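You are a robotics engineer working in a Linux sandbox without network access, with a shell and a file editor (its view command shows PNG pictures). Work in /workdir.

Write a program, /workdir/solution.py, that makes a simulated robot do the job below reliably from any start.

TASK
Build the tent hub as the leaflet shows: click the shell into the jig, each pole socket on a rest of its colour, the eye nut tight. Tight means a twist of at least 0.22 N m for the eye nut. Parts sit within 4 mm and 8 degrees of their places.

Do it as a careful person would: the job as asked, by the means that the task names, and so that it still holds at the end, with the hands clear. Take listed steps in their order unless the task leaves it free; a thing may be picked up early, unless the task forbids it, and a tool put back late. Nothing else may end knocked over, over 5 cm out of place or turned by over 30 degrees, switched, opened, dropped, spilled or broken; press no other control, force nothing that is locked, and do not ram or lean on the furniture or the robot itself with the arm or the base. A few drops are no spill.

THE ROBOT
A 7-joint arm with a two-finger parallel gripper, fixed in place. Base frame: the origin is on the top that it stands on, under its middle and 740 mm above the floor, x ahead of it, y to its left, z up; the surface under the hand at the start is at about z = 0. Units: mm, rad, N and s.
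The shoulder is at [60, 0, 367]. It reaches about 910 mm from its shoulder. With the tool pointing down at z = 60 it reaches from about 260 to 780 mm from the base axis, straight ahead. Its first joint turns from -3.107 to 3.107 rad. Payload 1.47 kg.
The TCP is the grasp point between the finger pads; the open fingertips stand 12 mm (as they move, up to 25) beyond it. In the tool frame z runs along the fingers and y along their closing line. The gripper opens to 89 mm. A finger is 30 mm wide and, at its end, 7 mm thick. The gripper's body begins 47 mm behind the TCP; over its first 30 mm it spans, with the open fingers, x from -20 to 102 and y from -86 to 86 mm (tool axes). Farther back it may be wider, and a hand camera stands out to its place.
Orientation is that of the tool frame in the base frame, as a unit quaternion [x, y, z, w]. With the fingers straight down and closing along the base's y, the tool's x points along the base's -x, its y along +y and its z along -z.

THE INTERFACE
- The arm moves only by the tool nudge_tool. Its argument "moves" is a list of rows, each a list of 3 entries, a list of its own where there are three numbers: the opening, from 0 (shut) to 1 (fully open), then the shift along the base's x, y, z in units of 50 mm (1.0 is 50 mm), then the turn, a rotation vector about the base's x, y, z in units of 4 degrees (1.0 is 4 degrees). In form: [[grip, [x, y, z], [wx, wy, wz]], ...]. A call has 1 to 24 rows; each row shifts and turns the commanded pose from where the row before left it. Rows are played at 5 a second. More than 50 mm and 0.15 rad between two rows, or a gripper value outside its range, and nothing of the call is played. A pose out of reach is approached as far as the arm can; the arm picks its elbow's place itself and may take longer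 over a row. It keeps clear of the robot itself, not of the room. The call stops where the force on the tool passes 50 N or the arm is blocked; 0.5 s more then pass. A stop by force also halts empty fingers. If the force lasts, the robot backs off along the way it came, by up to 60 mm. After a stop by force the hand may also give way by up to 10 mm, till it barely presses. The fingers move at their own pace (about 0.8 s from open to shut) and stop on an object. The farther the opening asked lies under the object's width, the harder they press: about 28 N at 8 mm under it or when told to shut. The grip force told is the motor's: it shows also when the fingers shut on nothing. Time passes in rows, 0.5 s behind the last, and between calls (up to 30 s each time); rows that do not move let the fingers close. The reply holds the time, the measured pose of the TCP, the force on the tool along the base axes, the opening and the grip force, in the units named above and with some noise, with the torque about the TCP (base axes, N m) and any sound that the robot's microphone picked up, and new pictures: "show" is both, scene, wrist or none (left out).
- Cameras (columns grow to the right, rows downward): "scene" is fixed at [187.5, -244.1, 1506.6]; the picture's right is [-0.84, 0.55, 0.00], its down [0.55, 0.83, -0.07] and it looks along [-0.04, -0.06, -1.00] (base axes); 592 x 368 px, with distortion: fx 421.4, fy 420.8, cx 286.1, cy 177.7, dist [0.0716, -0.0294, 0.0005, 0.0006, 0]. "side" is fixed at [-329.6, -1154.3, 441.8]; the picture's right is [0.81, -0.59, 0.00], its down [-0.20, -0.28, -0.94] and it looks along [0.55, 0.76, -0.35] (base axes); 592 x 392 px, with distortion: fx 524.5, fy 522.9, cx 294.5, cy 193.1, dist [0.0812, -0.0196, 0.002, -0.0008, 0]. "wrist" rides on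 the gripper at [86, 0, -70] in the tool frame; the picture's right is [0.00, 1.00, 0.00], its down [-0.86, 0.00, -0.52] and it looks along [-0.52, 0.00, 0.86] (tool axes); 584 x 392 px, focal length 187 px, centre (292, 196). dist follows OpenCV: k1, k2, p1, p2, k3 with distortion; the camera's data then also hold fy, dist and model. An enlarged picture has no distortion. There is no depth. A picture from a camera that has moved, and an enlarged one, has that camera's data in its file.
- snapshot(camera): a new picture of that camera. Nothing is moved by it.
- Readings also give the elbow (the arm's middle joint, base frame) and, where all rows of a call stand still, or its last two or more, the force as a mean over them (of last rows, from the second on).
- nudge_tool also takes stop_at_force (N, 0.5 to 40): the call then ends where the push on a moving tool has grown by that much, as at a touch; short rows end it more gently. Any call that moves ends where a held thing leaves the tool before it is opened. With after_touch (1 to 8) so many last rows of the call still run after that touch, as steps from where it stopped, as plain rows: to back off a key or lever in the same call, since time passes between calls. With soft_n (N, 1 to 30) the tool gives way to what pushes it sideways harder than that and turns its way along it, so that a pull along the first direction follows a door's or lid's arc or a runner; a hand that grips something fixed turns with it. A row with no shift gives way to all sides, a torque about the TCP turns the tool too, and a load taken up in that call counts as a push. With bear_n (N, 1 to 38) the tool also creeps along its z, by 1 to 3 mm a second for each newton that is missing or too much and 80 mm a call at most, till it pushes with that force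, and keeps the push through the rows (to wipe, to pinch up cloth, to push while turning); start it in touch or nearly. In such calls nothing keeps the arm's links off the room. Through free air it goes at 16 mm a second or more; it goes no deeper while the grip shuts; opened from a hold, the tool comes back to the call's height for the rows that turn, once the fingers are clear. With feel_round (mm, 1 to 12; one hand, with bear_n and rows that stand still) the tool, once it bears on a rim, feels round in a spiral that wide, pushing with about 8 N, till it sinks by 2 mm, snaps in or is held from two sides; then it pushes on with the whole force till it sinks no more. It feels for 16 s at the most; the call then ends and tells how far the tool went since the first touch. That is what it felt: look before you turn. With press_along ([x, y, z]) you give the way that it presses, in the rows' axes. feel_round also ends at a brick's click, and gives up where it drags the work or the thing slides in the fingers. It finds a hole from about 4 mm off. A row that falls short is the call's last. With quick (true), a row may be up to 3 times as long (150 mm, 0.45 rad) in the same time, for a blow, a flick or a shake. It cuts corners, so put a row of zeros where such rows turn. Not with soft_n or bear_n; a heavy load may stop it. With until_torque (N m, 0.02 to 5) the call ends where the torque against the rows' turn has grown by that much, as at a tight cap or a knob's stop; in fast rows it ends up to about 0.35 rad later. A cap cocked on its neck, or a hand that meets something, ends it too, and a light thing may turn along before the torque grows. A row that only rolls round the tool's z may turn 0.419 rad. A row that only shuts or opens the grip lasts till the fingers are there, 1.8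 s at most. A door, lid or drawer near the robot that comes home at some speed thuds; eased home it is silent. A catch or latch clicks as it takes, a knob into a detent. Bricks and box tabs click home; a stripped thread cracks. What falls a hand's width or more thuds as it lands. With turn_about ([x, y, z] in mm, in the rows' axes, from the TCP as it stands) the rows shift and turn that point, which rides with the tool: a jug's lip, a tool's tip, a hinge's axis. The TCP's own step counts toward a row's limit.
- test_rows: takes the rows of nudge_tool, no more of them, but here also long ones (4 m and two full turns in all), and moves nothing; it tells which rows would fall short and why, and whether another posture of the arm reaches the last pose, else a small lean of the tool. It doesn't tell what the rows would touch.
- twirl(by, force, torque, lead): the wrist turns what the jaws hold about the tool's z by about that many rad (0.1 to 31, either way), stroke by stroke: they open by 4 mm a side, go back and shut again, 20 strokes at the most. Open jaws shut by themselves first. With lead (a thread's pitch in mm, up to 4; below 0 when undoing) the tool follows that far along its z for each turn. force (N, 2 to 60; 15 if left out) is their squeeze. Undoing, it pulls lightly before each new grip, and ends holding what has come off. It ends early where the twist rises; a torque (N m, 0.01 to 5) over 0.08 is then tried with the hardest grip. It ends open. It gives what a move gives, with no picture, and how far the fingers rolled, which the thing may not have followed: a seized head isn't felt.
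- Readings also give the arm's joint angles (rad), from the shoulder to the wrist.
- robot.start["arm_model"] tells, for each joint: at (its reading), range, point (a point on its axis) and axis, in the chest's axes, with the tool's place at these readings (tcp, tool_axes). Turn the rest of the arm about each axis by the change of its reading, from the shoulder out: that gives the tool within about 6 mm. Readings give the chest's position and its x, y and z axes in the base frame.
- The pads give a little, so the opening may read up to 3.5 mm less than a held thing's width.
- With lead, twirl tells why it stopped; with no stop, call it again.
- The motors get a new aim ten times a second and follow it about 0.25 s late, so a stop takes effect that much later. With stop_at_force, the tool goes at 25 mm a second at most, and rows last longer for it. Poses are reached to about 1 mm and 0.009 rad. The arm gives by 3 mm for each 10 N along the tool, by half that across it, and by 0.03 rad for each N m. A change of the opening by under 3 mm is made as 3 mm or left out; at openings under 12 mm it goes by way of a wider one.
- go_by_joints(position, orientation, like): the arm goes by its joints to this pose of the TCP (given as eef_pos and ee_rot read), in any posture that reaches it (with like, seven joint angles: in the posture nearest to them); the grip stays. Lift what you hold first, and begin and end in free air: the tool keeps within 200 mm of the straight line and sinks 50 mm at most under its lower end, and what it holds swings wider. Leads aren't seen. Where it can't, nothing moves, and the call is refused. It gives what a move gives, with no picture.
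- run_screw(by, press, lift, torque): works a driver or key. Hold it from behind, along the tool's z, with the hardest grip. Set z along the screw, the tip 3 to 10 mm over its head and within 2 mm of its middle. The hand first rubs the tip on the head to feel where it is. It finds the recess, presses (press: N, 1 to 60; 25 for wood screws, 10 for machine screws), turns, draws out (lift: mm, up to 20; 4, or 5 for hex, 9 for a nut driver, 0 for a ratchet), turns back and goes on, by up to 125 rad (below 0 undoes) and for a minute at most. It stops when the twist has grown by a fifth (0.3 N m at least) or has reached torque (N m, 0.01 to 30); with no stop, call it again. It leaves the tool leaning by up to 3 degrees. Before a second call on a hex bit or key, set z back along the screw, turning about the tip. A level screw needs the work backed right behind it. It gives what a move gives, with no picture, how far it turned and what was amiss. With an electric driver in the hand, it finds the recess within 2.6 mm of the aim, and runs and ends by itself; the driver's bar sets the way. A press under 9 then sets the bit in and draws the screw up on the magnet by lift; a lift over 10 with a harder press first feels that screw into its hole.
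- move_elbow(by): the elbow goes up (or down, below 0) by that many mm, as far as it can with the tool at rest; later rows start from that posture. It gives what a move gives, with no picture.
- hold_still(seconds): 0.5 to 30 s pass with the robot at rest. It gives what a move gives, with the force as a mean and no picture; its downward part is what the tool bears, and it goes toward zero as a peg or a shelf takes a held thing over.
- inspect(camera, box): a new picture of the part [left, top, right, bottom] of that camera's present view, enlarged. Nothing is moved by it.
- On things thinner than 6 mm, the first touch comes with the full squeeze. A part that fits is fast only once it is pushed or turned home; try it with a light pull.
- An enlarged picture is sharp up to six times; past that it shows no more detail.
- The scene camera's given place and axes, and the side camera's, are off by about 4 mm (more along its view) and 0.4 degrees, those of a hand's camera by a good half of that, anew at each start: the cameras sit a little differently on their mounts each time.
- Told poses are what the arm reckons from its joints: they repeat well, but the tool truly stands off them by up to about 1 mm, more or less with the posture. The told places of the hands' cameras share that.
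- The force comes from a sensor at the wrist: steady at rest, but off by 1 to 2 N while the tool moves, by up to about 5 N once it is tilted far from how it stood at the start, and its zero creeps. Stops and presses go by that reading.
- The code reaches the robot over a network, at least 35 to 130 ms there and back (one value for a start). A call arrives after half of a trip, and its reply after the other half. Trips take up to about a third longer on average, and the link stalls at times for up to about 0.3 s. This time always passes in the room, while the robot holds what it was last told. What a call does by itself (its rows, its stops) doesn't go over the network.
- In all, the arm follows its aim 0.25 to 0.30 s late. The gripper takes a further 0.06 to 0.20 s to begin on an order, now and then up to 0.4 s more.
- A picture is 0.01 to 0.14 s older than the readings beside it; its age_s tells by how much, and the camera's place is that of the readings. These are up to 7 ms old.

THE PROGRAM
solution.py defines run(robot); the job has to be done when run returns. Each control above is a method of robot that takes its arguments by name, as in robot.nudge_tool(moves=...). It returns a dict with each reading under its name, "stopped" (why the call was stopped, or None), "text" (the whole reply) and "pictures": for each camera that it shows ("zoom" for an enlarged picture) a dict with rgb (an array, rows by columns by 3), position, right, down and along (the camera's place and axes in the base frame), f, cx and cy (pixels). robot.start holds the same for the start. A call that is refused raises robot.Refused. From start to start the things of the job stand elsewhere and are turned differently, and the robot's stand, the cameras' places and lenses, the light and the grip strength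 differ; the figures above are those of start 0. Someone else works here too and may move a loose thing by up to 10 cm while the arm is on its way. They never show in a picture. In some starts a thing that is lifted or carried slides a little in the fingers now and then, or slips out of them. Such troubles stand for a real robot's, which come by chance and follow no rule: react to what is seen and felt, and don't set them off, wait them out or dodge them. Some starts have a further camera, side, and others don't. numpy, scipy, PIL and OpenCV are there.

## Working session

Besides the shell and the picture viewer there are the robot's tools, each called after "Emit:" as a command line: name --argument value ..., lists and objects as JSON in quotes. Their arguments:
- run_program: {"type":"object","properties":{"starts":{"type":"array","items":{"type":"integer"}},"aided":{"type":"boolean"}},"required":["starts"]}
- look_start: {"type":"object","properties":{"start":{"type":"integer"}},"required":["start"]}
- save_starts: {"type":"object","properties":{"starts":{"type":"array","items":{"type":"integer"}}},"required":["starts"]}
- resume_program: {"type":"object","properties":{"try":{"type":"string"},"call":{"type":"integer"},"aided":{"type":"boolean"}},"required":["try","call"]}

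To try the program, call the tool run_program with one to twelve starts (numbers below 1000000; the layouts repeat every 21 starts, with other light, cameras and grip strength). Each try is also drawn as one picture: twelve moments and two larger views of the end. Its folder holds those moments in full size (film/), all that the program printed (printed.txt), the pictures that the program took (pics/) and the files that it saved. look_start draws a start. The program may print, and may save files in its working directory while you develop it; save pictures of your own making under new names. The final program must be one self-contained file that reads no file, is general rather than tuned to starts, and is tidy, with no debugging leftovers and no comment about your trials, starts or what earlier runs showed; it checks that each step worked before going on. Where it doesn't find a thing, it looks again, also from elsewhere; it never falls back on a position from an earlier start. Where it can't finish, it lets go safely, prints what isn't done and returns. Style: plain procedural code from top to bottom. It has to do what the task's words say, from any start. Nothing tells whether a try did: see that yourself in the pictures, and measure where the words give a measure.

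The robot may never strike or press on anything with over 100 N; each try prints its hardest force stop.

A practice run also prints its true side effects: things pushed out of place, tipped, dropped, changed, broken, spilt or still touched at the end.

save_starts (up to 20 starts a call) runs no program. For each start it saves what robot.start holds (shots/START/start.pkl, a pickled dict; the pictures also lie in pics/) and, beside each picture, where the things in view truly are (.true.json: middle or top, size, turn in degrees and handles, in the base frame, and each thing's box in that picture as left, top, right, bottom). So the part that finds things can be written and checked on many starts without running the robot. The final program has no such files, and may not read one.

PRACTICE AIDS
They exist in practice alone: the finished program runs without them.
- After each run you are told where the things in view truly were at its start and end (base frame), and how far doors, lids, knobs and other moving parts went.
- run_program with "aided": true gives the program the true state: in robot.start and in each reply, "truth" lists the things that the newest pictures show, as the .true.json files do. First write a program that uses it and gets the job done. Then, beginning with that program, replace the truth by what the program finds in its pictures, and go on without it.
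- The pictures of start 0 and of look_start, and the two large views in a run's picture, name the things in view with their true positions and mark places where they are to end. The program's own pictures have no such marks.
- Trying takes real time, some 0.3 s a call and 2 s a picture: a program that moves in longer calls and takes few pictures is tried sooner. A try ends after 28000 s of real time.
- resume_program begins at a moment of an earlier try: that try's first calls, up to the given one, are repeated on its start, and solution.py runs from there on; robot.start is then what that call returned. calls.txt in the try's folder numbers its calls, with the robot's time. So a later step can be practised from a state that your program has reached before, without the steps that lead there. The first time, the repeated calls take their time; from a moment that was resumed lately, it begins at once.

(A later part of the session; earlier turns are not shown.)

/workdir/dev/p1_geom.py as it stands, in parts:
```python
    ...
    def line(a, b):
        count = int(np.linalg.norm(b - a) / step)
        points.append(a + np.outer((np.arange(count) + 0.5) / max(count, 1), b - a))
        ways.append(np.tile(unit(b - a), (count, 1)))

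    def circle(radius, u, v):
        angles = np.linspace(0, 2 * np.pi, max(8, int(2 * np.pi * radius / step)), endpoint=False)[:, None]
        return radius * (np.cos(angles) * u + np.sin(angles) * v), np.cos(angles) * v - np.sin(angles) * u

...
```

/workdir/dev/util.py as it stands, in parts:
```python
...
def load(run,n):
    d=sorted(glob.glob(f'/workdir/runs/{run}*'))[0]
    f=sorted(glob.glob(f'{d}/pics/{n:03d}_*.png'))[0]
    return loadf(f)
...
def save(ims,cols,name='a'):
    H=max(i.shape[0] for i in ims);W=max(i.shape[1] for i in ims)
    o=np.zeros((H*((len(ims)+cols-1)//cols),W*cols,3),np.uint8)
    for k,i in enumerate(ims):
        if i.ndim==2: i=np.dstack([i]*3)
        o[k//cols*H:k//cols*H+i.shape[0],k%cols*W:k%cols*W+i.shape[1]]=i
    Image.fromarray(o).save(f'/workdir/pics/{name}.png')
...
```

```bash
cd /workdir; ls; ls dev; cat dev/p1_geom.py dev/p2_shapes.py
```

```text
dev
pics
runs
shots
solution.py
start0
base0.py
e1.py
e2.py
e3.py
e4.py
fix_start0.npy
meas.py
mont.py
off.py
p1_geom.py
p2_shapes.py
p3_vision.py
util.py
import cv2
import numpy as np
from scipy.spatial import ConvexHull
from scipy.spatial.transform import Rotation

X, Y, Z = np.eye(3)
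DEG = np.pi / 180


# ---------------------------------------------------------------- poses (4 x 4, mm)

def frame(place=(0, 0, 0), turn=(0, 0, 0)):
    pose = np.eye(4)
    pose[:3, :3] = Rotation.from_rotvec(turn).as_matrix()
    pose[:3, 3] = place
    return pose


def inv(pose):
    return np.linalg.inv(pose)


def put(pose, points):
    return np.asarray(points, float) @ pose[:3, :3].T + pose[:3, 3]


def unit(v):
    return v / (np.linalg.norm(v, axis=-1, keepdims=True) + 1e-12)


def moved(pose, shift=(0, 0, 0), turn=(0, 0, 0)):
    """The pose shifted, and turned about its own origin, along the base axes."""
    result = frame(pose[:3, 3] + shift, turn)
    result[:3, :3] = result[:3, :3] @ pose[:3, :3]
    return result


def gap(start, end):
    """The shift and the rotation vector from one pose to another."""
    return end[:3, 3] - start[:3, 3], Rotation.from_matrix(end[:3, :3] @ start[:3, :3].T).as_rotvec()


def heading(v):
    return np.arctan2(v[1], v[0])


def around(angle):
    angle = np.asarray(angle, float)
    return np.stack([np.cos(angle), np.sin(angle), 0 * angle], -1)


# ---------------------------------------------------------------- shapes: lists of convex solids

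def solid(points, **curves):
    hull = ConvexHull(points)
    return dict(faces=np.unique(hull.equations.round(5), axis=0), corners=hull.points[hull.vertices], **curves)


def block(points):
    hull = ConvexHull(points)
    lines = [hull.points[np.intersect1d(hull.simplices[i], hull.simplices[j])]
             for i, others in enumerate(hull.neighbors) for j in others
             if i < j and hull.equations[i, :3] @ hull.equations[j, :3] < 0.9]
    return solid(points, lines=lines)


def box(xs, ys, zs, pose=np.eye(4)):
    return block(put(pose, [(x, y, z) for x in xs for y in ys for z in zs]))


def prism(half, zs, angle):
    """An upright prism, mirrored about its x axis and turned by the angle."""
    return block(put(frame(turn=angle * Z), [(x, s * y, z) for x, y in half for s in (-1, 1) for z in zs]))


def tube(radius, low, high, hole=0):
    rim = radius * around(np.arange(24) * 15 * DEG)
    rims = [(r, z) for r in (radius, hole) if r for z in (low, high)]
    return solid(np.vstack([rim + low * Z, rim + high * Z]), rims=rims, side=(radius, low, high))


def ball(radius, z):
    points = [np.cos(a) * around(b) + np.sin(a) * Z for a in np.arange(-75, 76, 30) * DEG for b in np.arange(8) * 45 * DEG]
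    return solid(radius * np.array(points) + z * Z, ball=(radius, z))


def hoop(radius, wire, z):
    rim = (radius + wire) * around(np.arange(12) * 30 * DEG)[:, [0, 2, 1]] + z * Z
    return solid(np.vstack([rim - wire * Y, rim + wire * Y]), hoop=(radius, wire, z))


def depth(shape, points):
    """How far the points lie outside the shape (below 0: inside)."""
    return np.min([(points @ s['faces'][:, :3].T + s['faces'][:, 3]).max(-1) for s in shape], axis=0)


def hidden(shape, points, eye):
    """Which points the shape hides from the eye."""
    result = np.zeros(len(points), bool)
    for s in shape:
        if 'hoop' in s:
            continue
        near = points @ s['faces'][:, :3].T + s['faces'][:, 3] + 0.15
        rate = (eye - points) @ s['faces'][:, :3].T + 1e-9
        cross = -near / rate
        result |= np.where(rate < 0, cross, 0).max(1).clip(0) < np.where(rate > 0, cross, 1).min(1).clip(None, 1)
    return result


def outline(shape, eye, step):
    """Points and directions along the edges and contours that the eye sees, in the shape's axes."""
    points, ways = [], []

    def line(a, b):
        count = int(np.linalg.norm(b - a) / step)
        points.append(a + np.outer((np.arange(count) + 0.5) / max(count, 1), b - a))
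        ways.append(np.tile(unit(b - a), (count, 1)))

    def circle(radius, u, v):
        angles = np.linspace(0, 2 * np.pi, max(8, int(2 * np.pi * radius / step)), endpoint=False)[:, None]
        return radius * (np.cos(angles) * u + np.sin(angles) * v), np.cos(angles) * v - np.sin(angles) * u

    for s in shape:
        for a, b in s.get('lines', []):
            line(a, b)
        for radius, z in s.get('rims', []):
            rim, way = circle(radius, X, Y)
            points.append(rim + z * Z)
            ways.append(way)
        if 'side' in s and np.hypot(*eye[:2]) > 1.5 * s['side'][0]:
            radius, low, high = s['side']
            for sign in (-1, 1):
                foot = radius * around(heading(eye) + sign * np.arccos(radius / np.hypot(*eye[:2])))
                line(foot + low * Z, foot + high * Z)
        if 'ball' in s:
            radius, z = s['ball']
            sight = unit(eye - z * Z)
            u = unit(np.cross(sight, Z))
            rim, way = circle(radius, u, np.cross(sight, u))
            points.append(rim + z * Z)
            ways.append(way)
        if 'hoop' in s:
            radius, wire, z = s['hoop']
            rim, way = circle(radius, X, Z)
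            for sign in (-1, 1):
                points.append(rim + z * Z + sign * wire * unit(np.cross(way, eye - rim - z * Z)))
                ways.append(way)
    points, ways = np.vstack(points), np.vstack(ways)
    seen = ~hidden(shape, points, eye)
    return points[seen], ways[seen]


# ---------------------------------------------------------------- the things of the job

SIXTHS = np.arange(6) * 60 * DEG


def jig_shape():
    rim = 124 * around((np.arange(24) + 0.5) * 15 * DEG)
    shape = [block(np.vstack([rim, rim + 12 * Z]))]
    recess = 17.9 * around((np.arange(7) + 0.5) * 60 * DEG) + 12 * Z
    shape[0]['lines'] += [recess[i:i + 2] for i in range(6)]
    prong = [(15.4, 16.3), (9.8, 16.3), (9.8, 24), (12.4, 28.4), (15.4, 28.4)]
    for angle in SIXTHS:
        turn = frame(turn=angle * Z)
        shape.append(box((98.3, 110.2), (-15.4, 15.4), (12, 16.3), turn))
        shape += [block(put(turn, [(x, side * y, z) for x in (98.3, 110.2) for y, z in prong])) for side in (-1, 1)]
    return shape


def shell_shape():
    shape = [tube(17, 0, 10), tube(47.6, 10, 14), tube(6.9, 14, 49.5), tube(4, 49.5, 65.5)]
    for angle in SIXTHS + 30 * DEG:
        shape.append(prism([(35.9, 14), (43.8, 18.5), (47.2, 6.6)], (14, 32), angle))
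        shape.append(prism([(19.8, 0), (35.6, 9.1)], (14, 29.2), angle))
    return shape


def leaflet_shape():
    lean = frame(2 * Z, -29.7 * DEG * X)
    panel = box((-210.5, 210.5), (0, 3), (0, 304), lean)
    panel['lines'] += [put(lean, [(-202.6, 0, z), (202.6, 0, z)]) for z in (96.7, 187.4, 272)]
    panel['lines'] += [put(lean, [(x, 0, 5), (x, 0, 272)]) for x in (-202.6, 0, 202.6)]
    return [panel, solid([(x, y, z) for x in (-210, 210) for y, z in ((8, 0), (193, 0), (150, 255))])]


def board_shape():
    pegs = [box((x - 1.5, x + 1.5), (y - 3, y + 3), (8, 17))
            for y in (-17, 39) for nest in np.arange(-2.5, 3) * 41 for x in (nest - 11.2, nest + 11.2)]
    return [box((-122, 122), (-56, 56), (0, 8))] + pegs


def spots(radius, z):
    return radius * around(np.arange(12) * 30 * DEG + 0.2) + z * Z


def model(shape, painted, size, repeat=0, lying=np.eye(4)):
    """A thing's shape, points that show its colour, its radius, the turn after which it looks
    the same (0: any), and its pose when it lies on the table at the origin."""
    return dict(shape=shape, painted=painted, size=size, repeat=repeat * DEG, lying=lying)


SOCKET = model([tube(8.7, -16.7, 49, 5.5), tube(5, -40.2, -16.7), ball(9, -40.2)],
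               np.outer(np.linspace(-10, 44, 12), Z), 49, 360, frame(9 * Z, 90 * DEG * Y))
MODELS = {
    'jig': model(jig_shape(), spots(80, 12), 124, 60),
    'leaflet': model(leaflet_shape(), np.zeros((0, 3)), 260, 360),
    'socket rest': model(board_shape(), np.array([(x, y, 8) for x in (-105, -35, 35, 105) for y in (-40, 0, 48)]), 134, 360),
    'shell': model(shell_shape(), spots(30, 25), 48, 60),
    'cover': model([tube(48.1, 0, 3.7), tube(19, 3.7, 17.2, 7.5)], spots(36, 4), 48),
    'buffer ring': model([tube(18, 0, 16.3, 7.5)], spots(13, 16), 18),
    'red socket': SOCKET,
    'blue socket': SOCKET,
    'washer': model([tube(14.9, 0, 7.7, 4.5)], spots(10, 8), 15),
    'eye nut': model([tube(12, 0, 15), hoop(15.4, 4, 32)], spots(15.4, 0)[:, [0, 2, 1]] + 32 * Z, 27, 360,
                     frame([0, 25, 15], 104 * DEG * X)),
}
STAND = [box((-141, 137), (-130, 222), (68, 101)), tube(125, 0, 68), box((-10, 125), (-65, 65), (101, 400)),
         box((-140, -60), (130, 210), (101, 1200))]


def fingertip(width):
    """How far the fingertips stand beyond the TCP at this opening."""
    return np.sqrt(55 ** 2 - (width / 2 - 9) ** 2) - 29.7


def hand_shape(width):
    tip, inner = fingertip(width), width / 2
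    shape = [block([(s * x, t * y, z) for s in (-1, 1) for t in (-1, 1) for x, y, z in ((22, 52, -43), (39, 47, -150))]),
             box((-59, -30), (-16, 16), (-128, -84)), box((-42, 42), (-50, 50), (-200, -150))]
    for side in (-1, 1):
        shape += [box((-15.5, 15.5), (side * inner, side * (inner + 7)), (tip - 46, tip)),
                  box((-10, 10), (side * (inner + 7), side * (inner + 13)), (tip - 56, tip - 12)),
                  block([(x, side * y, z) for x in (-10, 10) for y, z in (
                      (inner + 8, tip - 41), (inner + 18, tip - 43), (inner + 50, tip - 75), (inner + 5, tip - 70),
                      (50, -100))])]
    return shape
```

```bash
cd /workdir; cat dev/p3_vision.py; cat dev/off.py dev/util.py dev/mont.py; cat dev/base0.py
```

```text
# ---------------------------------------------------------------- finding things in pictures

def axes_of(picture):
    pose = frame(picture['position'])
    pose[:3, :3] = Rotation.from_matrix(np.array([picture[k] for k in ('right', 'down', 'along')]).T).as_matrix()
    return pose


def view_of(picture, pose, screens=()):
    """A picture with its camera's pose and the (shape, pose) pairs that may hide things in it."""
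    rgb = cv2.GaussianBlur(picture['rgb'].astype(np.float32), (0, 0), 0.8)
    return dict(rgb=rgb, tone=np.sqrt(rgb / 255), pose=pose, f=picture['f'], screens=list(screens),
                centre=np.array([picture['cx'], picture['cy']]) - 0.5, size=np.array(rgb.shape[1::-1]))


def project(view, points):
    local = put(inv(view['pose']), points)
    return view['centre'] + view['f'] * local[..., :2] / np.maximum(local[..., 2:], 1)


def pixel_size(view, point):
    return max(put(inv(view['pose']), point)[2], 30) / view['f']


def sample(image, pixels, border=cv2.BORDER_CONSTANT):
    pixels = np.asarray(pixels, np.float32).clip(-9999, 9999)
    return cv2.remap(image, pixels, None, cv2.INTER_LINEAR, borderMode=border)


def in_sight(view, points):
    pixels = project(view, points)
    seen = np.all((pixels > 2) & (pixels < view['size'] - 3), axis=-1)
    for shape, pose in view['screens']:
        seen[seen] = ~hidden(shape, put(inv(pose), points[seen]), put(inv(pose), view['pose'][:3, 3]))
    return seen


def edges_of(view, name, pose, step):
    """A thing's outline in the base frame, where it lies in the picture, and its direction there."""
    points, ways = outline(MODELS[name]['shape'], put(inv(pose), view['pose'][:3, 3]), step)
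    points, ahead = put(pose, points), put(pose, points + ways)
    pixels = project(view, points)
    return points, pixels, unit(project(view, ahead) - pixels)


def tinted(name, rgb):
    """Whether these colours can be those of the thing."""
    red, green, blue = np.moveaxis(rgb + 4, -1, 0)
    grey = np.maximum(red, blue) < 1.5 * np.minimum(red, blue)
    return {'red socket': (red > 1.65 * green) & (green < 1.45 * blue),
            'blue socket': blue > 1.35 * red,
            'buffer ring': (green > 1.7 * blue) & (red < 1.6 * green),
            'washer': (red > 1.3 * blue) & (green > 1.15 * blue) | (red > 225),
            'jig': (red > 1.3 * blue) & (green > 1.1 * blue) | (blue > 200) & (red > 250),
            'socket rest': (red > 1.3 * blue) & (green > 1.1 * blue) | (blue > 200) & (red > 250),
            'shell': grey & (green < 125)}.get(name, grey)


def edge_field(view, blur):
    """Per pixel, the strength of the edge there times the cosine and sine of twice its angle."""
    key = ('field', round(blur * 2))
    if key not in view:
        scale = max(round(blur * 2) / 2, 1)
        tone = cv2.GaussianBlur(view['tone'], (0, 0), 0.5 * scale)
        gx, gy = (cv2.Sobel(tone, cv2.CV_32F, i, 1 - i, scale=scale / 4) for i in (1, 0))
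        tensor = np.dstack([(gy * gy - gx * gx).sum(2), -2 * (gx * gy).sum(2), (gx * gx + gy * gy).sum(2)])
        tensor = cv2.GaussianBlur(tensor, (0, 0), 0.6 * scale)
        view[key] = tensor[..., :2] / (tensor[..., 2:] + 0.06 ** 2)
    return view[key]


def agreement(view, name, pose, shifts, grain):
    """How well the picture's edges agree with the thing's outline at each shift of the pose."""
    size = MODELS[name]['size']
    points, _, ways = edges_of(view, name, pose, max(size / 12, 2))
    keep = np.linspace(0, len(points) - 1, min(len(points), int(40 + size))).astype(int)
    points, (u, v) = points[keep], ways[keep].T
    field = edge_field(view, 0.8 * grain / pixel_size(view, points.mean(0)))
    camera = inv(view['pose'])
    local = put(camera, points).astype(np.float32) + (shifts @ camera[:3, :3].T).astype(np.float32)[:, None]
    found = sample(field, view['centre'].astype(np.float32) + view['f'] * local[..., :2] / np.maximum(local[..., 2:], 1))
    return (found[..., 0] @ (u * u - v * v) + found[..., 1] @ (2 * u * v)) / len(points)


def grid(radius, step):
    line = np.arange(-int(radius / step), int(radius / step) + 1) * step
    points = np.stack(np.meshgrid(line, line, [0.0]), -1).reshape(-1, 3)
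    return points[np.linalg.norm(points, axis=1) <= radius]


def search(view, name, places, grain, lying=None, count=1):
    """The best (score, pose) pairs of a thing that lies at one of the places, turned any way."""
    thing = MODELS[name]
    lying = thing['lying'] if lying is None else lying
    places = places[in_sight(view, places + 10 * Z)]
    turns = np.arange(0, thing['repeat'] or 1e-6, 1.5 * grain / thing['size'])
    cell_size = 0.25 * view['pose'][2, 3]
    cells = np.floor(places[:, 0] / cell_size) * 1000 + np.floor(places[:, 1] / cell_size)
    results = []
    for cell in np.unique(cells):
        middle = places[cells == cell].mean(0)
        for turn in turns:
            pose = frame(middle, turn * Z) @ lying
            shifts = places[cells == cell] - middle
            if len(thing['painted']):
                colours = sample(view['rgb'], project(view, put(pose, thing['painted'][::2]) + shifts[:, None]))
                shifts = shifts[(tinted(name, colours) & colours.any(-1)).mean(1) > 0.55]
            elif unit(view['front'] - middle) @ pose[:3, 1] > -0.75:
                continue
            if len(shifts):
                scores = agreement(view, name, pose, shifts, grain)
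                results += [(scores[i], moved(pose, shifts[i])) for i in np.argsort(-scores)[:1 if len(turns) > 1 else 8]]
    best = []
    for score, pose in sorted(results, key=lambda result: -result[0]):
        if len(best) < count and all(np.linalg.norm(middle_of(name, pose) - middle_of(name, other)) > 15 for _, other in best):
            best.append((score, pose))
    return best


def middle_of(name, pose):
    return put(pose, inv(MODELS[name]['lying'])[:3, 3] * Z)


def measure(view, name, pose, reach):
    """Match the outline with the nearest edges. Gives, for each point that is in sight, its place,
    the direction across the outline, how far the edge lies that way (mm) and the edge's weight."""
    scale = pixel_size(view, middle_of(name, pose))
    points, pixels, ways = edges_of(view, name, pose, max(1.2, 3 * scale))
    seen = in_sight(view, points)
    points, pixels, ways = points[seen], pixels[seen], ways[seen]
    if len(points) < 12:
        return np.zeros((0, 3)), np.zeros((0, 3)), np.zeros(0), np.zeros(0)
    across = ways[:, ::-1] * [1, -1]
    span = int(np.clip(reach / scale, 2, 30))
    steps = np.arange(-span - 2, span + 3)
    left, mid, right = (sample(view['tone'], (pixels + a * ways)[:, None] + steps[:, None] * across[:, None],
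                               cv2.BORDER_REPLICATE) for a in (-1.5, 0, 1.5))
    profile = (left + mid + right) / 3
    slope = np.linalg.norm(profile[:, 2:] - profile[:, :-2], axis=-1)
    inner = slope[:, 1:-1]
    crooked = np.linalg.norm(right - left, axis=-1)[:, 2:-2]
    strength = (inner >= slope[:, 2:]) * (inner >= slope[:, :-2]) * inner / (inner + crooked + 0.035)
    row, best = np.arange(len(points)), (strength * np.exp(-(steps[2:-2] / span) ** 2)).argmax(1)
    a, b, c = slope[row, best], slope[row, best + 1], slope[row, best + 2]
    offset = steps[2:-2][best] + np.clip(0.5 * (a - c) / (a - 2 * b + c - 1e-9), -0.5, 0.5)
    local = put(inv(view['pose']), points)
    normal = np.column_stack([across, -(across * local[:, :2]).sum(1) / local[:, 2]])
    length = np.linalg.norm(normal, axis=1)
    normal = normal @ view['pose'][:3, :3].T / length[:, None]
    return points, normal, offset * local[:, 2] / view['f'] / length, strength[row, best]


def solve(slopes, offsets, weights, slack, drift, reach):
    """Robust least squares, with each unknown held to its first value within its slack."""
    step, hold = np.zeros(len(slack)), 1 / np.asarray(slack, float) ** 2
    for _ in range(6):
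        w = weights / (1 + ((offsets - slopes @ step) / max(reach / 3, 0.2)) ** 2)
        step = np.linalg.solve(slopes.T @ (slopes * w[:, None]) + np.diag(hold), slopes.T @ (w * offsets) - hold * drift)
    return step


def fit(views, name, pose, slack, reaches=(3, 2, 1.2, 0.8, 0.6)):
    """Refine a pose on the edges in the views. The slack tells how far it may shift (mm) and turn
    (rad) along the three axes. Gives the pose and the share of its outline that the last view shows."""
    drift = np.zeros(6)
    for reach in reaches:
        pivot = middle_of(name, pose)
        points, normals, offsets, weights = map(np.concatenate, zip(*(measure(v, name, pose, reach) for v in views)))
        if not len(points):
            return pose, 0
        slopes = np.hstack([normals, np.cross(points - pivot, normals)])
        step = solve(slopes, offsets, weights * 300 * len(views) / len(points), slack, drift, reach)
        pose = frame(pivot + step[:3], step[3:]) @ frame(-pivot) @ pose
        drift += step
    return pose, quality(views[-1], name, pose)


def quality(view, name, pose):
    """From 0 to 1: how well the edges and the colour in the view bear out this pose."""
    tolerance = max(0.7, 1.2 * pixel_size(view, middle_of(name, pose)))
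    _, _, offsets, weights = measure(view, name, pose, 2 * tolerance)
    painted = put(pose, MODELS[name]['painted'])
    painted = painted[in_sight(view, painted)]
    if not len(offsets) or len(painted) > 2 and tinted(name, sample(view['rgb'], project(view, painted)[None])).mean() < 0.5:
        return 0
    return np.mean(weights * np.exp(-(offsets / tolerance) ** 2))
import sys,time,pickle,json,glob; sys.path.insert(0,'/workdir/dev')
from util import load,loadf,save
for f in ('p1_geom','p2_shapes','p3_vision'): exec(compile(open(f'/workdir/dev/{f}.py').read(),f,'exec'))
def draw(v,items,gamma=0.8,im=None):
    im=(255*(v['rgb']/255.)**gamma).astype(np.uint8) if im is None else im
    for name,pose in items:
        P,uv,_=edges_of(v,name,pose,2*pixel_size(v,middle_of(name,pose))); uv=uv[in_sight(v,P)].round().astype(int)
        im[uv[:,1],uv[:,0]]=(0,255,0)
    return im
def undist(p):
    if 'dist' not in p: return p
    K=np.array([[p['f'],0,p['cx']-.5],[0,p['fy'],p['cy']-.5],[0,0,1]]); K2=K.copy(); K2[1,1]=p['f']
    return {**p,'rgb':cv2.undistort(p['rgb'],K,np.array(p['dist'],float),None,K2)}
import json,glob,numpy as np,cv2
from PIL import Image
def load(run,n):
    d=sorted(glob.glob(f'/workdir/runs/{run}*'))[0]
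    f=sorted(glob.glob(f'{d}/pics/{n:03d}_*.png'))[0]
    return loadf(f)
def loadf(f):
    c=json.load(open(f[:-4]+'.json'))
    c={k:(np.array(v) if isinstance(v,list) else v) for k,v in c.items()}
    c['rgb']=np.array(Image.open(f).convert('RGB'))
    return c
def proj(c,P):
    d=np.asarray(P,float)-c['position']; z=d@c['along']
    return np.stack([c['cx']+c['f']*(d@c['right'])/z,c['cy']+c['f']*(d@c['down'])/z],-1)
def rect(c,O,ex,ey,half,s,grid=10,gamma=1):
    hx,hy=half if np.ndim(half) else (half,half)
    a=np.arange(-hx*s,hx*s+1)/s; b=-np.arange(-hy*s,hy*s+1)/s
    P=np.array(O,float)+a[None,:,None]*np.array(ex,float)+b[:,None,None]*np.array(ey,float)
    uv=(proj(c,P)-0.5).astype(np.float32)
    im=cv2.remap(c['rgb'],uv[...,0],uv[...,1],cv2.INTER_CUBIC)
    im=(255*(im/255.)**gamma).astype(np.uint8)
    if grid:
        o=im.copy()
        for g in range(-int(hx)//grid*grid,int(hx)+1,grid):
            x=int((g+hx)*s); cv2.line(o,(x,0),(x,im.shape[0]),(0,255,0),1); cv2.putText(im,str(g),(x+1,10),0,0.35,(255,0,255))
        for g in range(-int(hy)//grid*grid,int(hy)+1,grid):
            y=int((hy-g)*s); cv2.line(o,(0,y),(im.shape[1],y),(0,255,0),1); cv2.putText(im,str(g),(0,y-1),0,0.35,(255,0,255))
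        im=cv2.addWeighted(im,0.75,o,0.25,0)
    return im
def save(ims,cols,name='a'):
    H=max(i.shape[0] for i in ims);W=max(i.shape[1] for i in ims)
    o=np.zeros((H*((len(ims)+cols-1)//cols),W*cols,3),np.uint8)
    for k,i in enumerate(ims):
        if i.ndim==2: i=np.dstack([i]*3)
        o[k//cols*H:k//cols*H+i.shape[0],k%cols*W:k%cols*W+i.shape[1]]=i
    Image.fromarray(o).save(f'/workdir/pics/{name}.png')
def tri(obs):
    A=np.zeros((3,3));b=np.zeros(3)
    for c,(u,v) in obs:
        d=c['along']+c['right']*(u-c['cx'])/c['f']+c['down']*(v-c['cy'])/c['f']; d/=np.linalg.norm(d)
        M=np.eye(3)-np.outer(d,d);A+=M;b+=M@c['position']
    return np.linalg.solve(A,b)
def back(c,u,v,z):
    d=c['along']+c['right']*(u-c['cx'])/c['f']+c['down']*(v-c['cy'])/c['f']
    return c['position']+d*(z-c['position'][2])/d[2]
import sys,glob
from PIL import Image, ImageDraw
def mont(fs,cols,out,scale=1.0,label=True):
    ims=[Image.open(f).convert('RGB') for f in fs]
    if scale!=1: ims=[i.resize((int(i.width*scale),int(i.height*scale)),Image.LANCZOS) for i in ims]
    W=max(i.width for i in ims);H=max(i.height for i in ims)
    o=Image.new('RGB',(W*cols,H*((len(ims)+cols-1)//cols)))
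    for k,i in enumerate(ims):
        if label: ImageDraw.Draw(i).text((3,3),fs[k].split('/')[-1][:-4] if 'runs' not in fs[k] else fs[k].split('/')[-3][-9:]+' '+fs[k].split('/')[-1][:-4],fill=(255,0,255))
        o.paste(i,((k%cols)*W,(k//cols)*H))
    o.save(out)
if __name__=='__main__':
    run,cols,scale=sys.argv[1],int(sys.argv[2]),float(sys.argv[3])
    d=sorted(glob.glob(f'/workdir/runs/{run}*'))[0]
    fs=[]
    for a in sys.argv[4:]:
        lo,hi=(a.split('-')+[a])[:2]
        for n in range(int(lo),int(hi)+1): fs+=sorted(glob.glob(f'{d}/pics/{n:03d}_*.png'))
    mont(fs,cols,'/workdir/pics/a.png',scale)
import numpy as np, pickle, time
from scipy.spatial.transform import Rotation as Rot
class S: pass
def down(yaw, tilt=0.0):
    c,s=np.cos(yaw),np.sin(yaw)
    R=np.array([[c,s,0],[s,-c,0],[0,0,-1.]])
    return R@Rot.from_rotvec([0,tilt,0]).as_matrix()
def upd(r):
    if 'eef_pos' in r:
        S.p=np.array(r['eef_pos']); S.R=Rot.from_quat(r['ee_rot']).as_matrix(); S.q=np.array(r['joint angles']); S.r=r
    return r
def go(robot,p,R=None,grip=None,step=45,astep=0.14,**kw):
    if grip is not None: S.g=grip
    R=S.R if R is None else R
    d=np.array(p,float)-S.p; w=Rot.from_matrix(R@S.R.T).as_rotvec()
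    n=max(1,int(np.ceil(max(np.linalg.norm(d)/step,np.linalg.norm(w)/astep))))
    rows=[[S.g,list(d/n/50),list(np.degrees(w/n)/4)]]*n
    for i in range(0,n,24):
        r=upd(robot.nudge_tool(moves=rows[i:i+24],**kw))
        if r['stopped']: print('STOP',r['stopped']); break
    return r
def joints(robot,p,R,like=None):
    kw={} if like is None else dict(like=list(like))
    return upd(robot.go_by_joints(position=list(map(float,p)),orientation=list(Rot.from_matrix(R).as_quat()),**kw))
def cam_now():
    pos=S.p+S.R@np.array([86,0,-70.]); 
    return dict(position=pos,right=S.R@np.array([0,1,0.]),down=S.R@np.array([-.856,0,-.517]),along=S.R@np.array([-.517,0,.856]),f=187.,cx=292.,cy=196.)
def proj(c,P):
    d=np.asarray(P,float)-c['position']; z=d@c['along']
    return np.stack([c['cx']+c['f']*(d@c['right'])/z,c['cy']+c['f']*(d@c['down'])/z],-1)
def zoom(robot,P,half,cam='wrist'):
    c=cam_now() if cam=='wrist' else robot.start['pictures'][cam]
    u,v=proj(c,P); z=(np.asarray(P,float)-c['position'])@c['along']; h=half*c['f']/z
    b=[max(0,u-h*1.49),max(0,v-h),min(584,u+h*1.49),min(392,v+h)]
    return robot.inspect(camera=cam,box=[int(round(x)) for x in b])
def init(robot):
    upd(robot.start); S.g=1.0
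def show(tag=''):
    print(tag,'p',S.p,'yaw %.1f'%np.degrees(np.arctan2(S.R[1,0],S.R[0,0])),'zax',np.round(S.R[:,2],3),'q',S.q,'F',S.r['contact_force'],'w',S.r['gripper_width'],'t',S.r['time_s'])
```

```bash
cd /workdir; cat dev/e4.py; ls runs; ls start0/pics shots/0 shots/0/pics; cat shots/0/pics/000_scene.true.json | head -c 2500; python3 -c "
import pickle
s=pickle.load(open('shots/0/start.pkl','rb'))
print(s.keys()); print(s['arm_model']); print(s['text'])
print({k:(v.shape if hasattr(v,'shape') and v.ndim>1 else v) for k,v in s['pictures']['scene'].items()})
"
```

```text
def rows(robot,rs,**kw):
    r=upd(robot.nudge_tool(moves=[[S.g,list(np.array(a)/50),list(np.array(b)/4)] for a,b in rs],**kw)); return r
def P(tag): print(tag,S.p,np.round(S.R[:2,2],3),'yaw %.1f'%np.degrees(np.arctan2(S.R[1,0],S.R[0,0])),S.r['contact_force'],S.r['torque'],S.r['gripper_width'],S.r['grasp_force'],S.r['stopped'] or '',S.r.get('sound',''))
def run(robot):
    init(robot)
    joints(robot,[230,-380,150],down(-1.1),like=[-1.1,0,0,2,0,1,0]); P('j')
    z=[0,0,0]
    for i in range(2): rows(robot,[(z,z)]); P('zero')
    for i in range(5): rows(robot,[([.3,0,0],z)]); P('+.3x')
    for i in range(5): rows(robot,[([-.3,0,0],z)]); P('-.3x')
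    for i in range(4): rows(robot,[([0,0,-20],z),([0,0,20],z)]); P('dn up')
    for i in range(3): rows(robot,[([0,0,20],z),([0,0,-20],z)]); P('up dn')
    print(robot.test_rows(moves=[[1,[0,0,-1],z],[1,[8,-4,0],z]]))
    print(robot.test_rows(moves=[[1,[0,0,-1],z]]))
    print(robot.test_rows(moves=[[1,[-2,3,-2],z]]))
    # shell, tilted pick
    a=np.radians(28.2-90); t=np.radians(15); R=down(a,t)
    B=np.array([342.4,-693.6,0]); tip=B+[0,0,36]+R[:,0]*0
    joints(robot,tip-R[:,2]*25+[0,0,70],R,like=[-1.1,.8,0,1.2,0,1.2,0]); go(robot,S.p,grip=.35)
    go(robot,tip-R[:,2]*25,R,step=10); P('at'); go(robot,tip-R[:,2]*25,R); P('at')
    T0=(S.p.copy(),S.R.copy())
    S.g=0; r=rows(robot,[(z,z)]); P('shut'); 
    go(robot,S.p+[0,0,80],R,step=20); P('up'); zoom(robot,S.p+S.R[:,2]*30,65)
    zoom(robot,S.p+S.R[:,2]*30,55,'side')
    b=np.radians(30.15-90); R2=down(b,t); J=np.array([239.9,-350.6,0])
    G=J+[0,0,36+12]-R2[:,2]*25
    joints(robot,G+[0,0,60],R2,like=[-1.1,0,0,2,0,1,0]); P('over')
    go(robot,G+[0,0,6],R2,step=15); P('near'); go(robot,G+[0,0,6],R2); P('near'); zoom(robot,J+[0,0,30],65)
    for f in (4,10,20,30):
        r=go(robot,[S.p[0],S.p[1],G[2]-14-f*.3],R2,step=1,stop_at_force=f); P('push %d'%f); print([l for l in r['text'].split('\n') if 'sound' in l or 'click' in l],list(r) if f==4 else '')
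    go(robot,S.p+[0,0,1],R2); S.g=.5; rows(robot,[(z,z)]); go(robot,S.p+[0,0,60],R2); zoom(robot,J+[0,0,30],65)
002_start0
003_start0
004_start4
004_start6
004_start8
007_start0
008_start0
shots/0:
pics
start.pkl

shots/0/pics:
000_scene.json
000_scene.png
000_scene.true.json
000_side.json
000_side.png
000_side.true.json
000_wrist.json
000_wrist.png
000_wrist.true.json

start0/pics:
000_scene.json
000_scene.png
000_side.json
000_side.png
000_wrist.json
000_wrist.png
{"time_s": 0.0, "things": [{"name": "buffer ring", "centre": [105.0, -546.0, 9.0], "size": [36.0, 36.0, 17.0], "yaw": 166.0, "tilt": 0, "foot_top_z": [0.0, 17.0], "box": [255, 119, 266, 130]}, {"name": "blue pole socket", "centre": [350.0, -100.0, 9.0], "size": [98.0, 18.0, 18.0], "yaw": -135.0, "tilt": 0, "foot_top_z": [0.0, 18.0], "box": [266, 253, 276, 282]}, {"name": "blue pole socket", "centre": [231.0, -165.0, 17.0], "size": [98.0, 18.0, 18.0], "yaw": 0.0, "tilt": 0, "foot_top_z": [8.0, 26.0], "box": [276, 225, 298, 244]}, {"name": "blue pole socket", "centre": [386.0, 33.0, 9.0], "size": [98.0, 18.0, 18.0], "yaw": -139.0, "tilt": 0, "foot_top_z": [0.0, 18.0], "box": [277, 291, 289, 321]}, {"name": "blue pole socket", "centre": [259.0, 32.0, 17.0], "size": [98.0, 18.0, 18.0], "yaw": 87.0, "tilt": 0, "foot_top_z": [8.0, 26.0], "box": [305, 273, 322, 300]}, {"name": "red pole socket", "centre": [28.0, -227.0, 9.0], "size": [98.0, 18.0, 18.0], "yaw": -94.0, "tilt": 0, "foot_top_z": [0.0, 18.0], "box": [318, 174, 335, 200]}, {"name": "red pole socket", "centre": [221.0, -213.0, 9.0], "size": [98.0, 18.0, 18.0], "yaw": -176.0, "tilt": 0, "foot_top_z": [0.0, 18.0], "box": [280, 210, 296, 225]}, {"name": "hub cover", "centre": [-9.0, -582.0, 9.0], "size": [96.0, 96.0, 18.0], "yaw": 92.0, "tilt": 0, "foot_top_z":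 [0.0, 18.0], "box": [268, 86, 294, 113]}, {"name": "thick washer", "centre": [221.0, -549.0, 4.0], "size": [30.0, 30.0, 8.0], "yaw": 94.0, "tilt": 0, "foot_top_z": [0.0, 8.0], "box": [228, 137, 237, 146]}, {"name": "hub shell", "centre": [342.0, -694.0, 33.0], "size": [95.0, 96.0, 66.0], "yaw": 28.0, "tilt": 0, "foot_top_z": [0.0, 66.0], "box": [167, 111, 195, 139]}, {"name": "eye nut", "centre": [375.0, -520.0, 9.0], "size": [41.0, 24.0, 53.0], "yaw": 168.0, "tilt": 104, "foot_top_z": [-9.0, 27.0], "box": [194, 163, 206, 179]}, {"name": "leaflet", "centre": [522.0, -396.0, 133.0], "size": [420.0, 193.0, 265.0], "yaw": -90.0, "tilt": 0, "foot_top_z": [0.0, 265.0], "box": [106, 159, 239, 300]}, {"name": "socket rest", "centre": [235.0, -65.0, 9.0], "size": [244.0, 112.0, 17.0], "yaw": -90.0, "tilt": 0, "foot_top_z": [0.0, 17.0], "box": [273, 220, 336, 297]}]}dict_keys(['stopped', 'text', 'time_s', 'eef_pos', 'ee_rot', 'contact_force', 'torque', 'gripper_width', 'grasp_force', 'joint angles', 'elbow', 'chest position', 'chest axes', 'pictures', 'arm_model'])
{'at': [-1.03969, -0.20455, 0.07645, 2.4398, 0.01937, 0.90495, 2.1656], 'range': [[-3.05433, 3.05433], [-2.02458, 2.05949], [-3.05433, 3.05433], [-0.05236, 3.15905], [-3.05433, 3.05433], [-1.65806, 3.10669], [-3.05433, 3.05433]], 'point': [[60.0, 0.0, 0.0], [60.0, 0.0, 0.0], [29.9, 51.3, 286.9], [59.3, 9.1, 297.6], [238.1, -253.0, 147.2], [238.1, -253.0, 147.2], [280.7, -316.1, 50.3]], 'axis': [[0.0, 0.0, 1.0], [0.8622, 0.5065, 0.0], [-0.1029, 0.1751, 0.9792], [0.8218, 0.5696, -0.0155], [0.4404, -0.6522, -0.6171], [0.8286, 0.5598, -0.0003], [0.0002, -0.0009, -1.0]], 'slides': [False, False, False, False, False, False, False], 'tcp': [280.7, -316.2, -99.5], 'tool_axes': [[-1.0, 0.0006, -0.0002], [0.0006, 1.0, -0.0009],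 [0.0002, -0.0009, -1.0]]}
time_s: 0.0
eef_pos: [280.6, -316.4, 267.4]
ee_rot: [0.001, 1.0, -0.001, 0.0]
contact_force: [0.0, 0.0, 0.0]
torque: [0.0, 0.0, 0.0]
gripper_width: 88.9
grasp_force: 0.1
joint angles: [-1.04, -0.204, 0.077, 2.44, 0.019, 0.906, 2.166]
elbow: [58.9, 8.9, 664.9]
chest position: [-0.1, -0.1, 366.9]
chest axes: [[1.0, -0.0004, 0.0], [0.0004, 1.0, 0.0], [0.0, 0.0, 1.0]]
{'position': array([ 187.5, -244.1, 1506.6]), 'right': array([-0.8366,  0.5478,  0.    ]), 'down': array([ 0.5464,  0.8344, -0.0719]), 'along': array([-0.0394, -0.0601, -0.9974]), 'f': 421.4, 'cx': 286.1, 'cy': 177.7, 'fy': 420.8, 'dist': array([ 0.0716, -0.0294,  0.0005,  0.0006,  0.    ]), 'model': 'radial', 'age_s': 0.103, 'rgb': (368, 592, 3)}
```

View /workdir/start0/pics/000_scene.png

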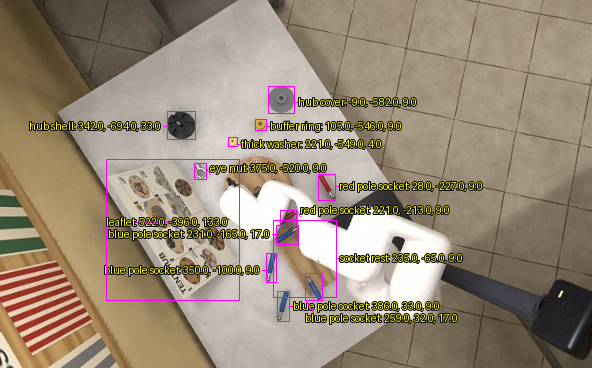

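```bash
cd /workdir; cat > dev/truth.py <<'EOF'
import json,glob,numpy as np
JIG={0:(239.3,-350.7,30.15),1:(488,-80,15),2:(453,-41,15),3:(416,-5,15),4:(469,-241,15),5:(239,-170,45),6:(488,-148,15),7:(239,-249,30),8:(523,-112,15),9:(523,-112,15),10:(523,-112,15),16:(523,-112,15),17:(523,-112,15),11:(452,-43,15),14:(452,-43,15),12:(451,-111,15),13:(451,288,0),15:(286,-251,30),18:(300,290,0),19:(384,-41,15)}
def things(layout):
    out=[]
    for s in (layout,layout+21,layout+42):
        for f in glob.glob(f'/workdir/shots/{s}/pics/*.true.json'):
            for t in json.load(open(f))['things']:
                if not any(o['name']==t['name'] and np.linalg.norm(np.subtract(o['centre'],t['centre']))<6 for o in out): out.append(t)
    return out
EOF
cat > /tmp/map.py <<'EOF'
import sys; sys.path.insert(0,'/workdir/dev')
from truth import *
import cv2
from util import save
ims=[]
for L in range(20):
    im=np.full((400,330,3),255,np.uint8); s=0.24
    def px(p): return (int(75+p[0]*s),int(210-p[1]*s))
    def rect(c,a,b,yaw,col,th=1):
        u=np.array([np.cos(np.radians(yaw)),np.sin(np.radians(yaw))]);v=np.array([-u[1],u[0]])
        cv2.polylines(im,[np.array([px(np.array(c[:2])+i*u*a/2+j*v*b/2) for i,j in((1,1),(1,-1),(-1,-1),(-1,1))])],True,col,th)
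    rect((-2,46),278,352,0,(0,0,0)); cv2.circle(im,px((60,0)),int(200*s),(200,200,200)); cv2.circle(im,px((60,0)),int(720*s),(200,200,200))
    cv2.circle(im,px(JIG[L]),int(124*s),(200,150,50),2)
    T=things(L)
    for t in T:
        n=t['name'];c=t['centre']
        if 'socket' in n or n=='leaflet': rect(c,t['size'][0],t['size'][1],t['yaw'],{'r':(255,0,0),'b':(0,0,255),'s':(150,100,0),'l':(0,150,0)}[n[0]],2 if 'pole' in n else 1)
        else:
            cv2.circle(im,px(c),int(t['size'][0]/2*s),{'buffer ring':(220,200,0),'hub cover':(130,130,130),'thick washer':(255,120,0),'hub shell':(0,0,0),'eye nut':(255,0,255)}[n],-1)
            if n=='eye nut':
                a=np.radians(t['yaw']-90); cv2.line(im,px(c),px(np.array(c[:2])+70*np.array([np.cos(a),np.sin(a)])),(255,0,255),1)
    cv2.putText(im,f'{L} n={len(T)}',(3,14),0,0.5,(0,0,0)); cv2.rectangle(im,(0,0),(329,399),(0,0,0))
    ims.append(im)
    n=[t for t in T if t['name']=='eye nut']; print(L,[(t['centre'],t['yaw'],round(np.hypot(t['centre'][0]-60,t['centre'][1])),round((t['yaw']-90-np.degrees(np.arctan2(t['centre'][1],t['centre'][0]-60))+180)%360-180)) for t in n])
save(ims,5)
EOF
python3 /tmp/map.py
```

```text
0 [([375.0, -520.0, 9.0], 168.0, 608, 137)]
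1 [([672.0, -342.0, 9.0], -102.0, 701, -163)]
2 [([544.0, -310.0, 9.0], -150.0, 575, 153)]
3 [([344.0, -224.0, 9.0], 154.0, 362, 102)]
4 [([351.0, -154.0, 9.0], 122.0, 329, 60)]
5 [([180.0, -438.0, 9.0], -74.0, 454, -89)]
6 [([439.0, -356.0, 9.0], 11.0, 520, -36)]
7 [([106.0, -577.0, 9.0], -72.0, 579, -77)]
8 [([668.0, -338.0, 9.0], -116.0, 696, -177)]
9 [([726.0, -86.0, 9.0], 26.0, 672, -57)]
10 [([840.0, -194.0, 9.0], -129.0, 804, 155)]
11 [([373.0, -230.0, 9.0], 64.0, 388, 10)]
12 [([510.0, -449.0, 9.0], -143.0, 636, 172)]
13 [([578.0, 375.0, 10.0], -149.0, 639, 85)]
14 [([853.0, -186.0, 9.0], -155.0, 815, 128)]
15 [([413.0, -702.0, 9.0], -103.0, 786, -130)]
16 [([657.0, -367.0, 9.0], 146.0, 701, 88)]
17 [([387.0, -234.0, 9.0], 153.0, 402, 99)]
18 [([680.0, 221.0, 9.0], -83.0, 658, 167)]
19 [([384.0, -351.0, 9.0], -9.0, 478, -52)]
```

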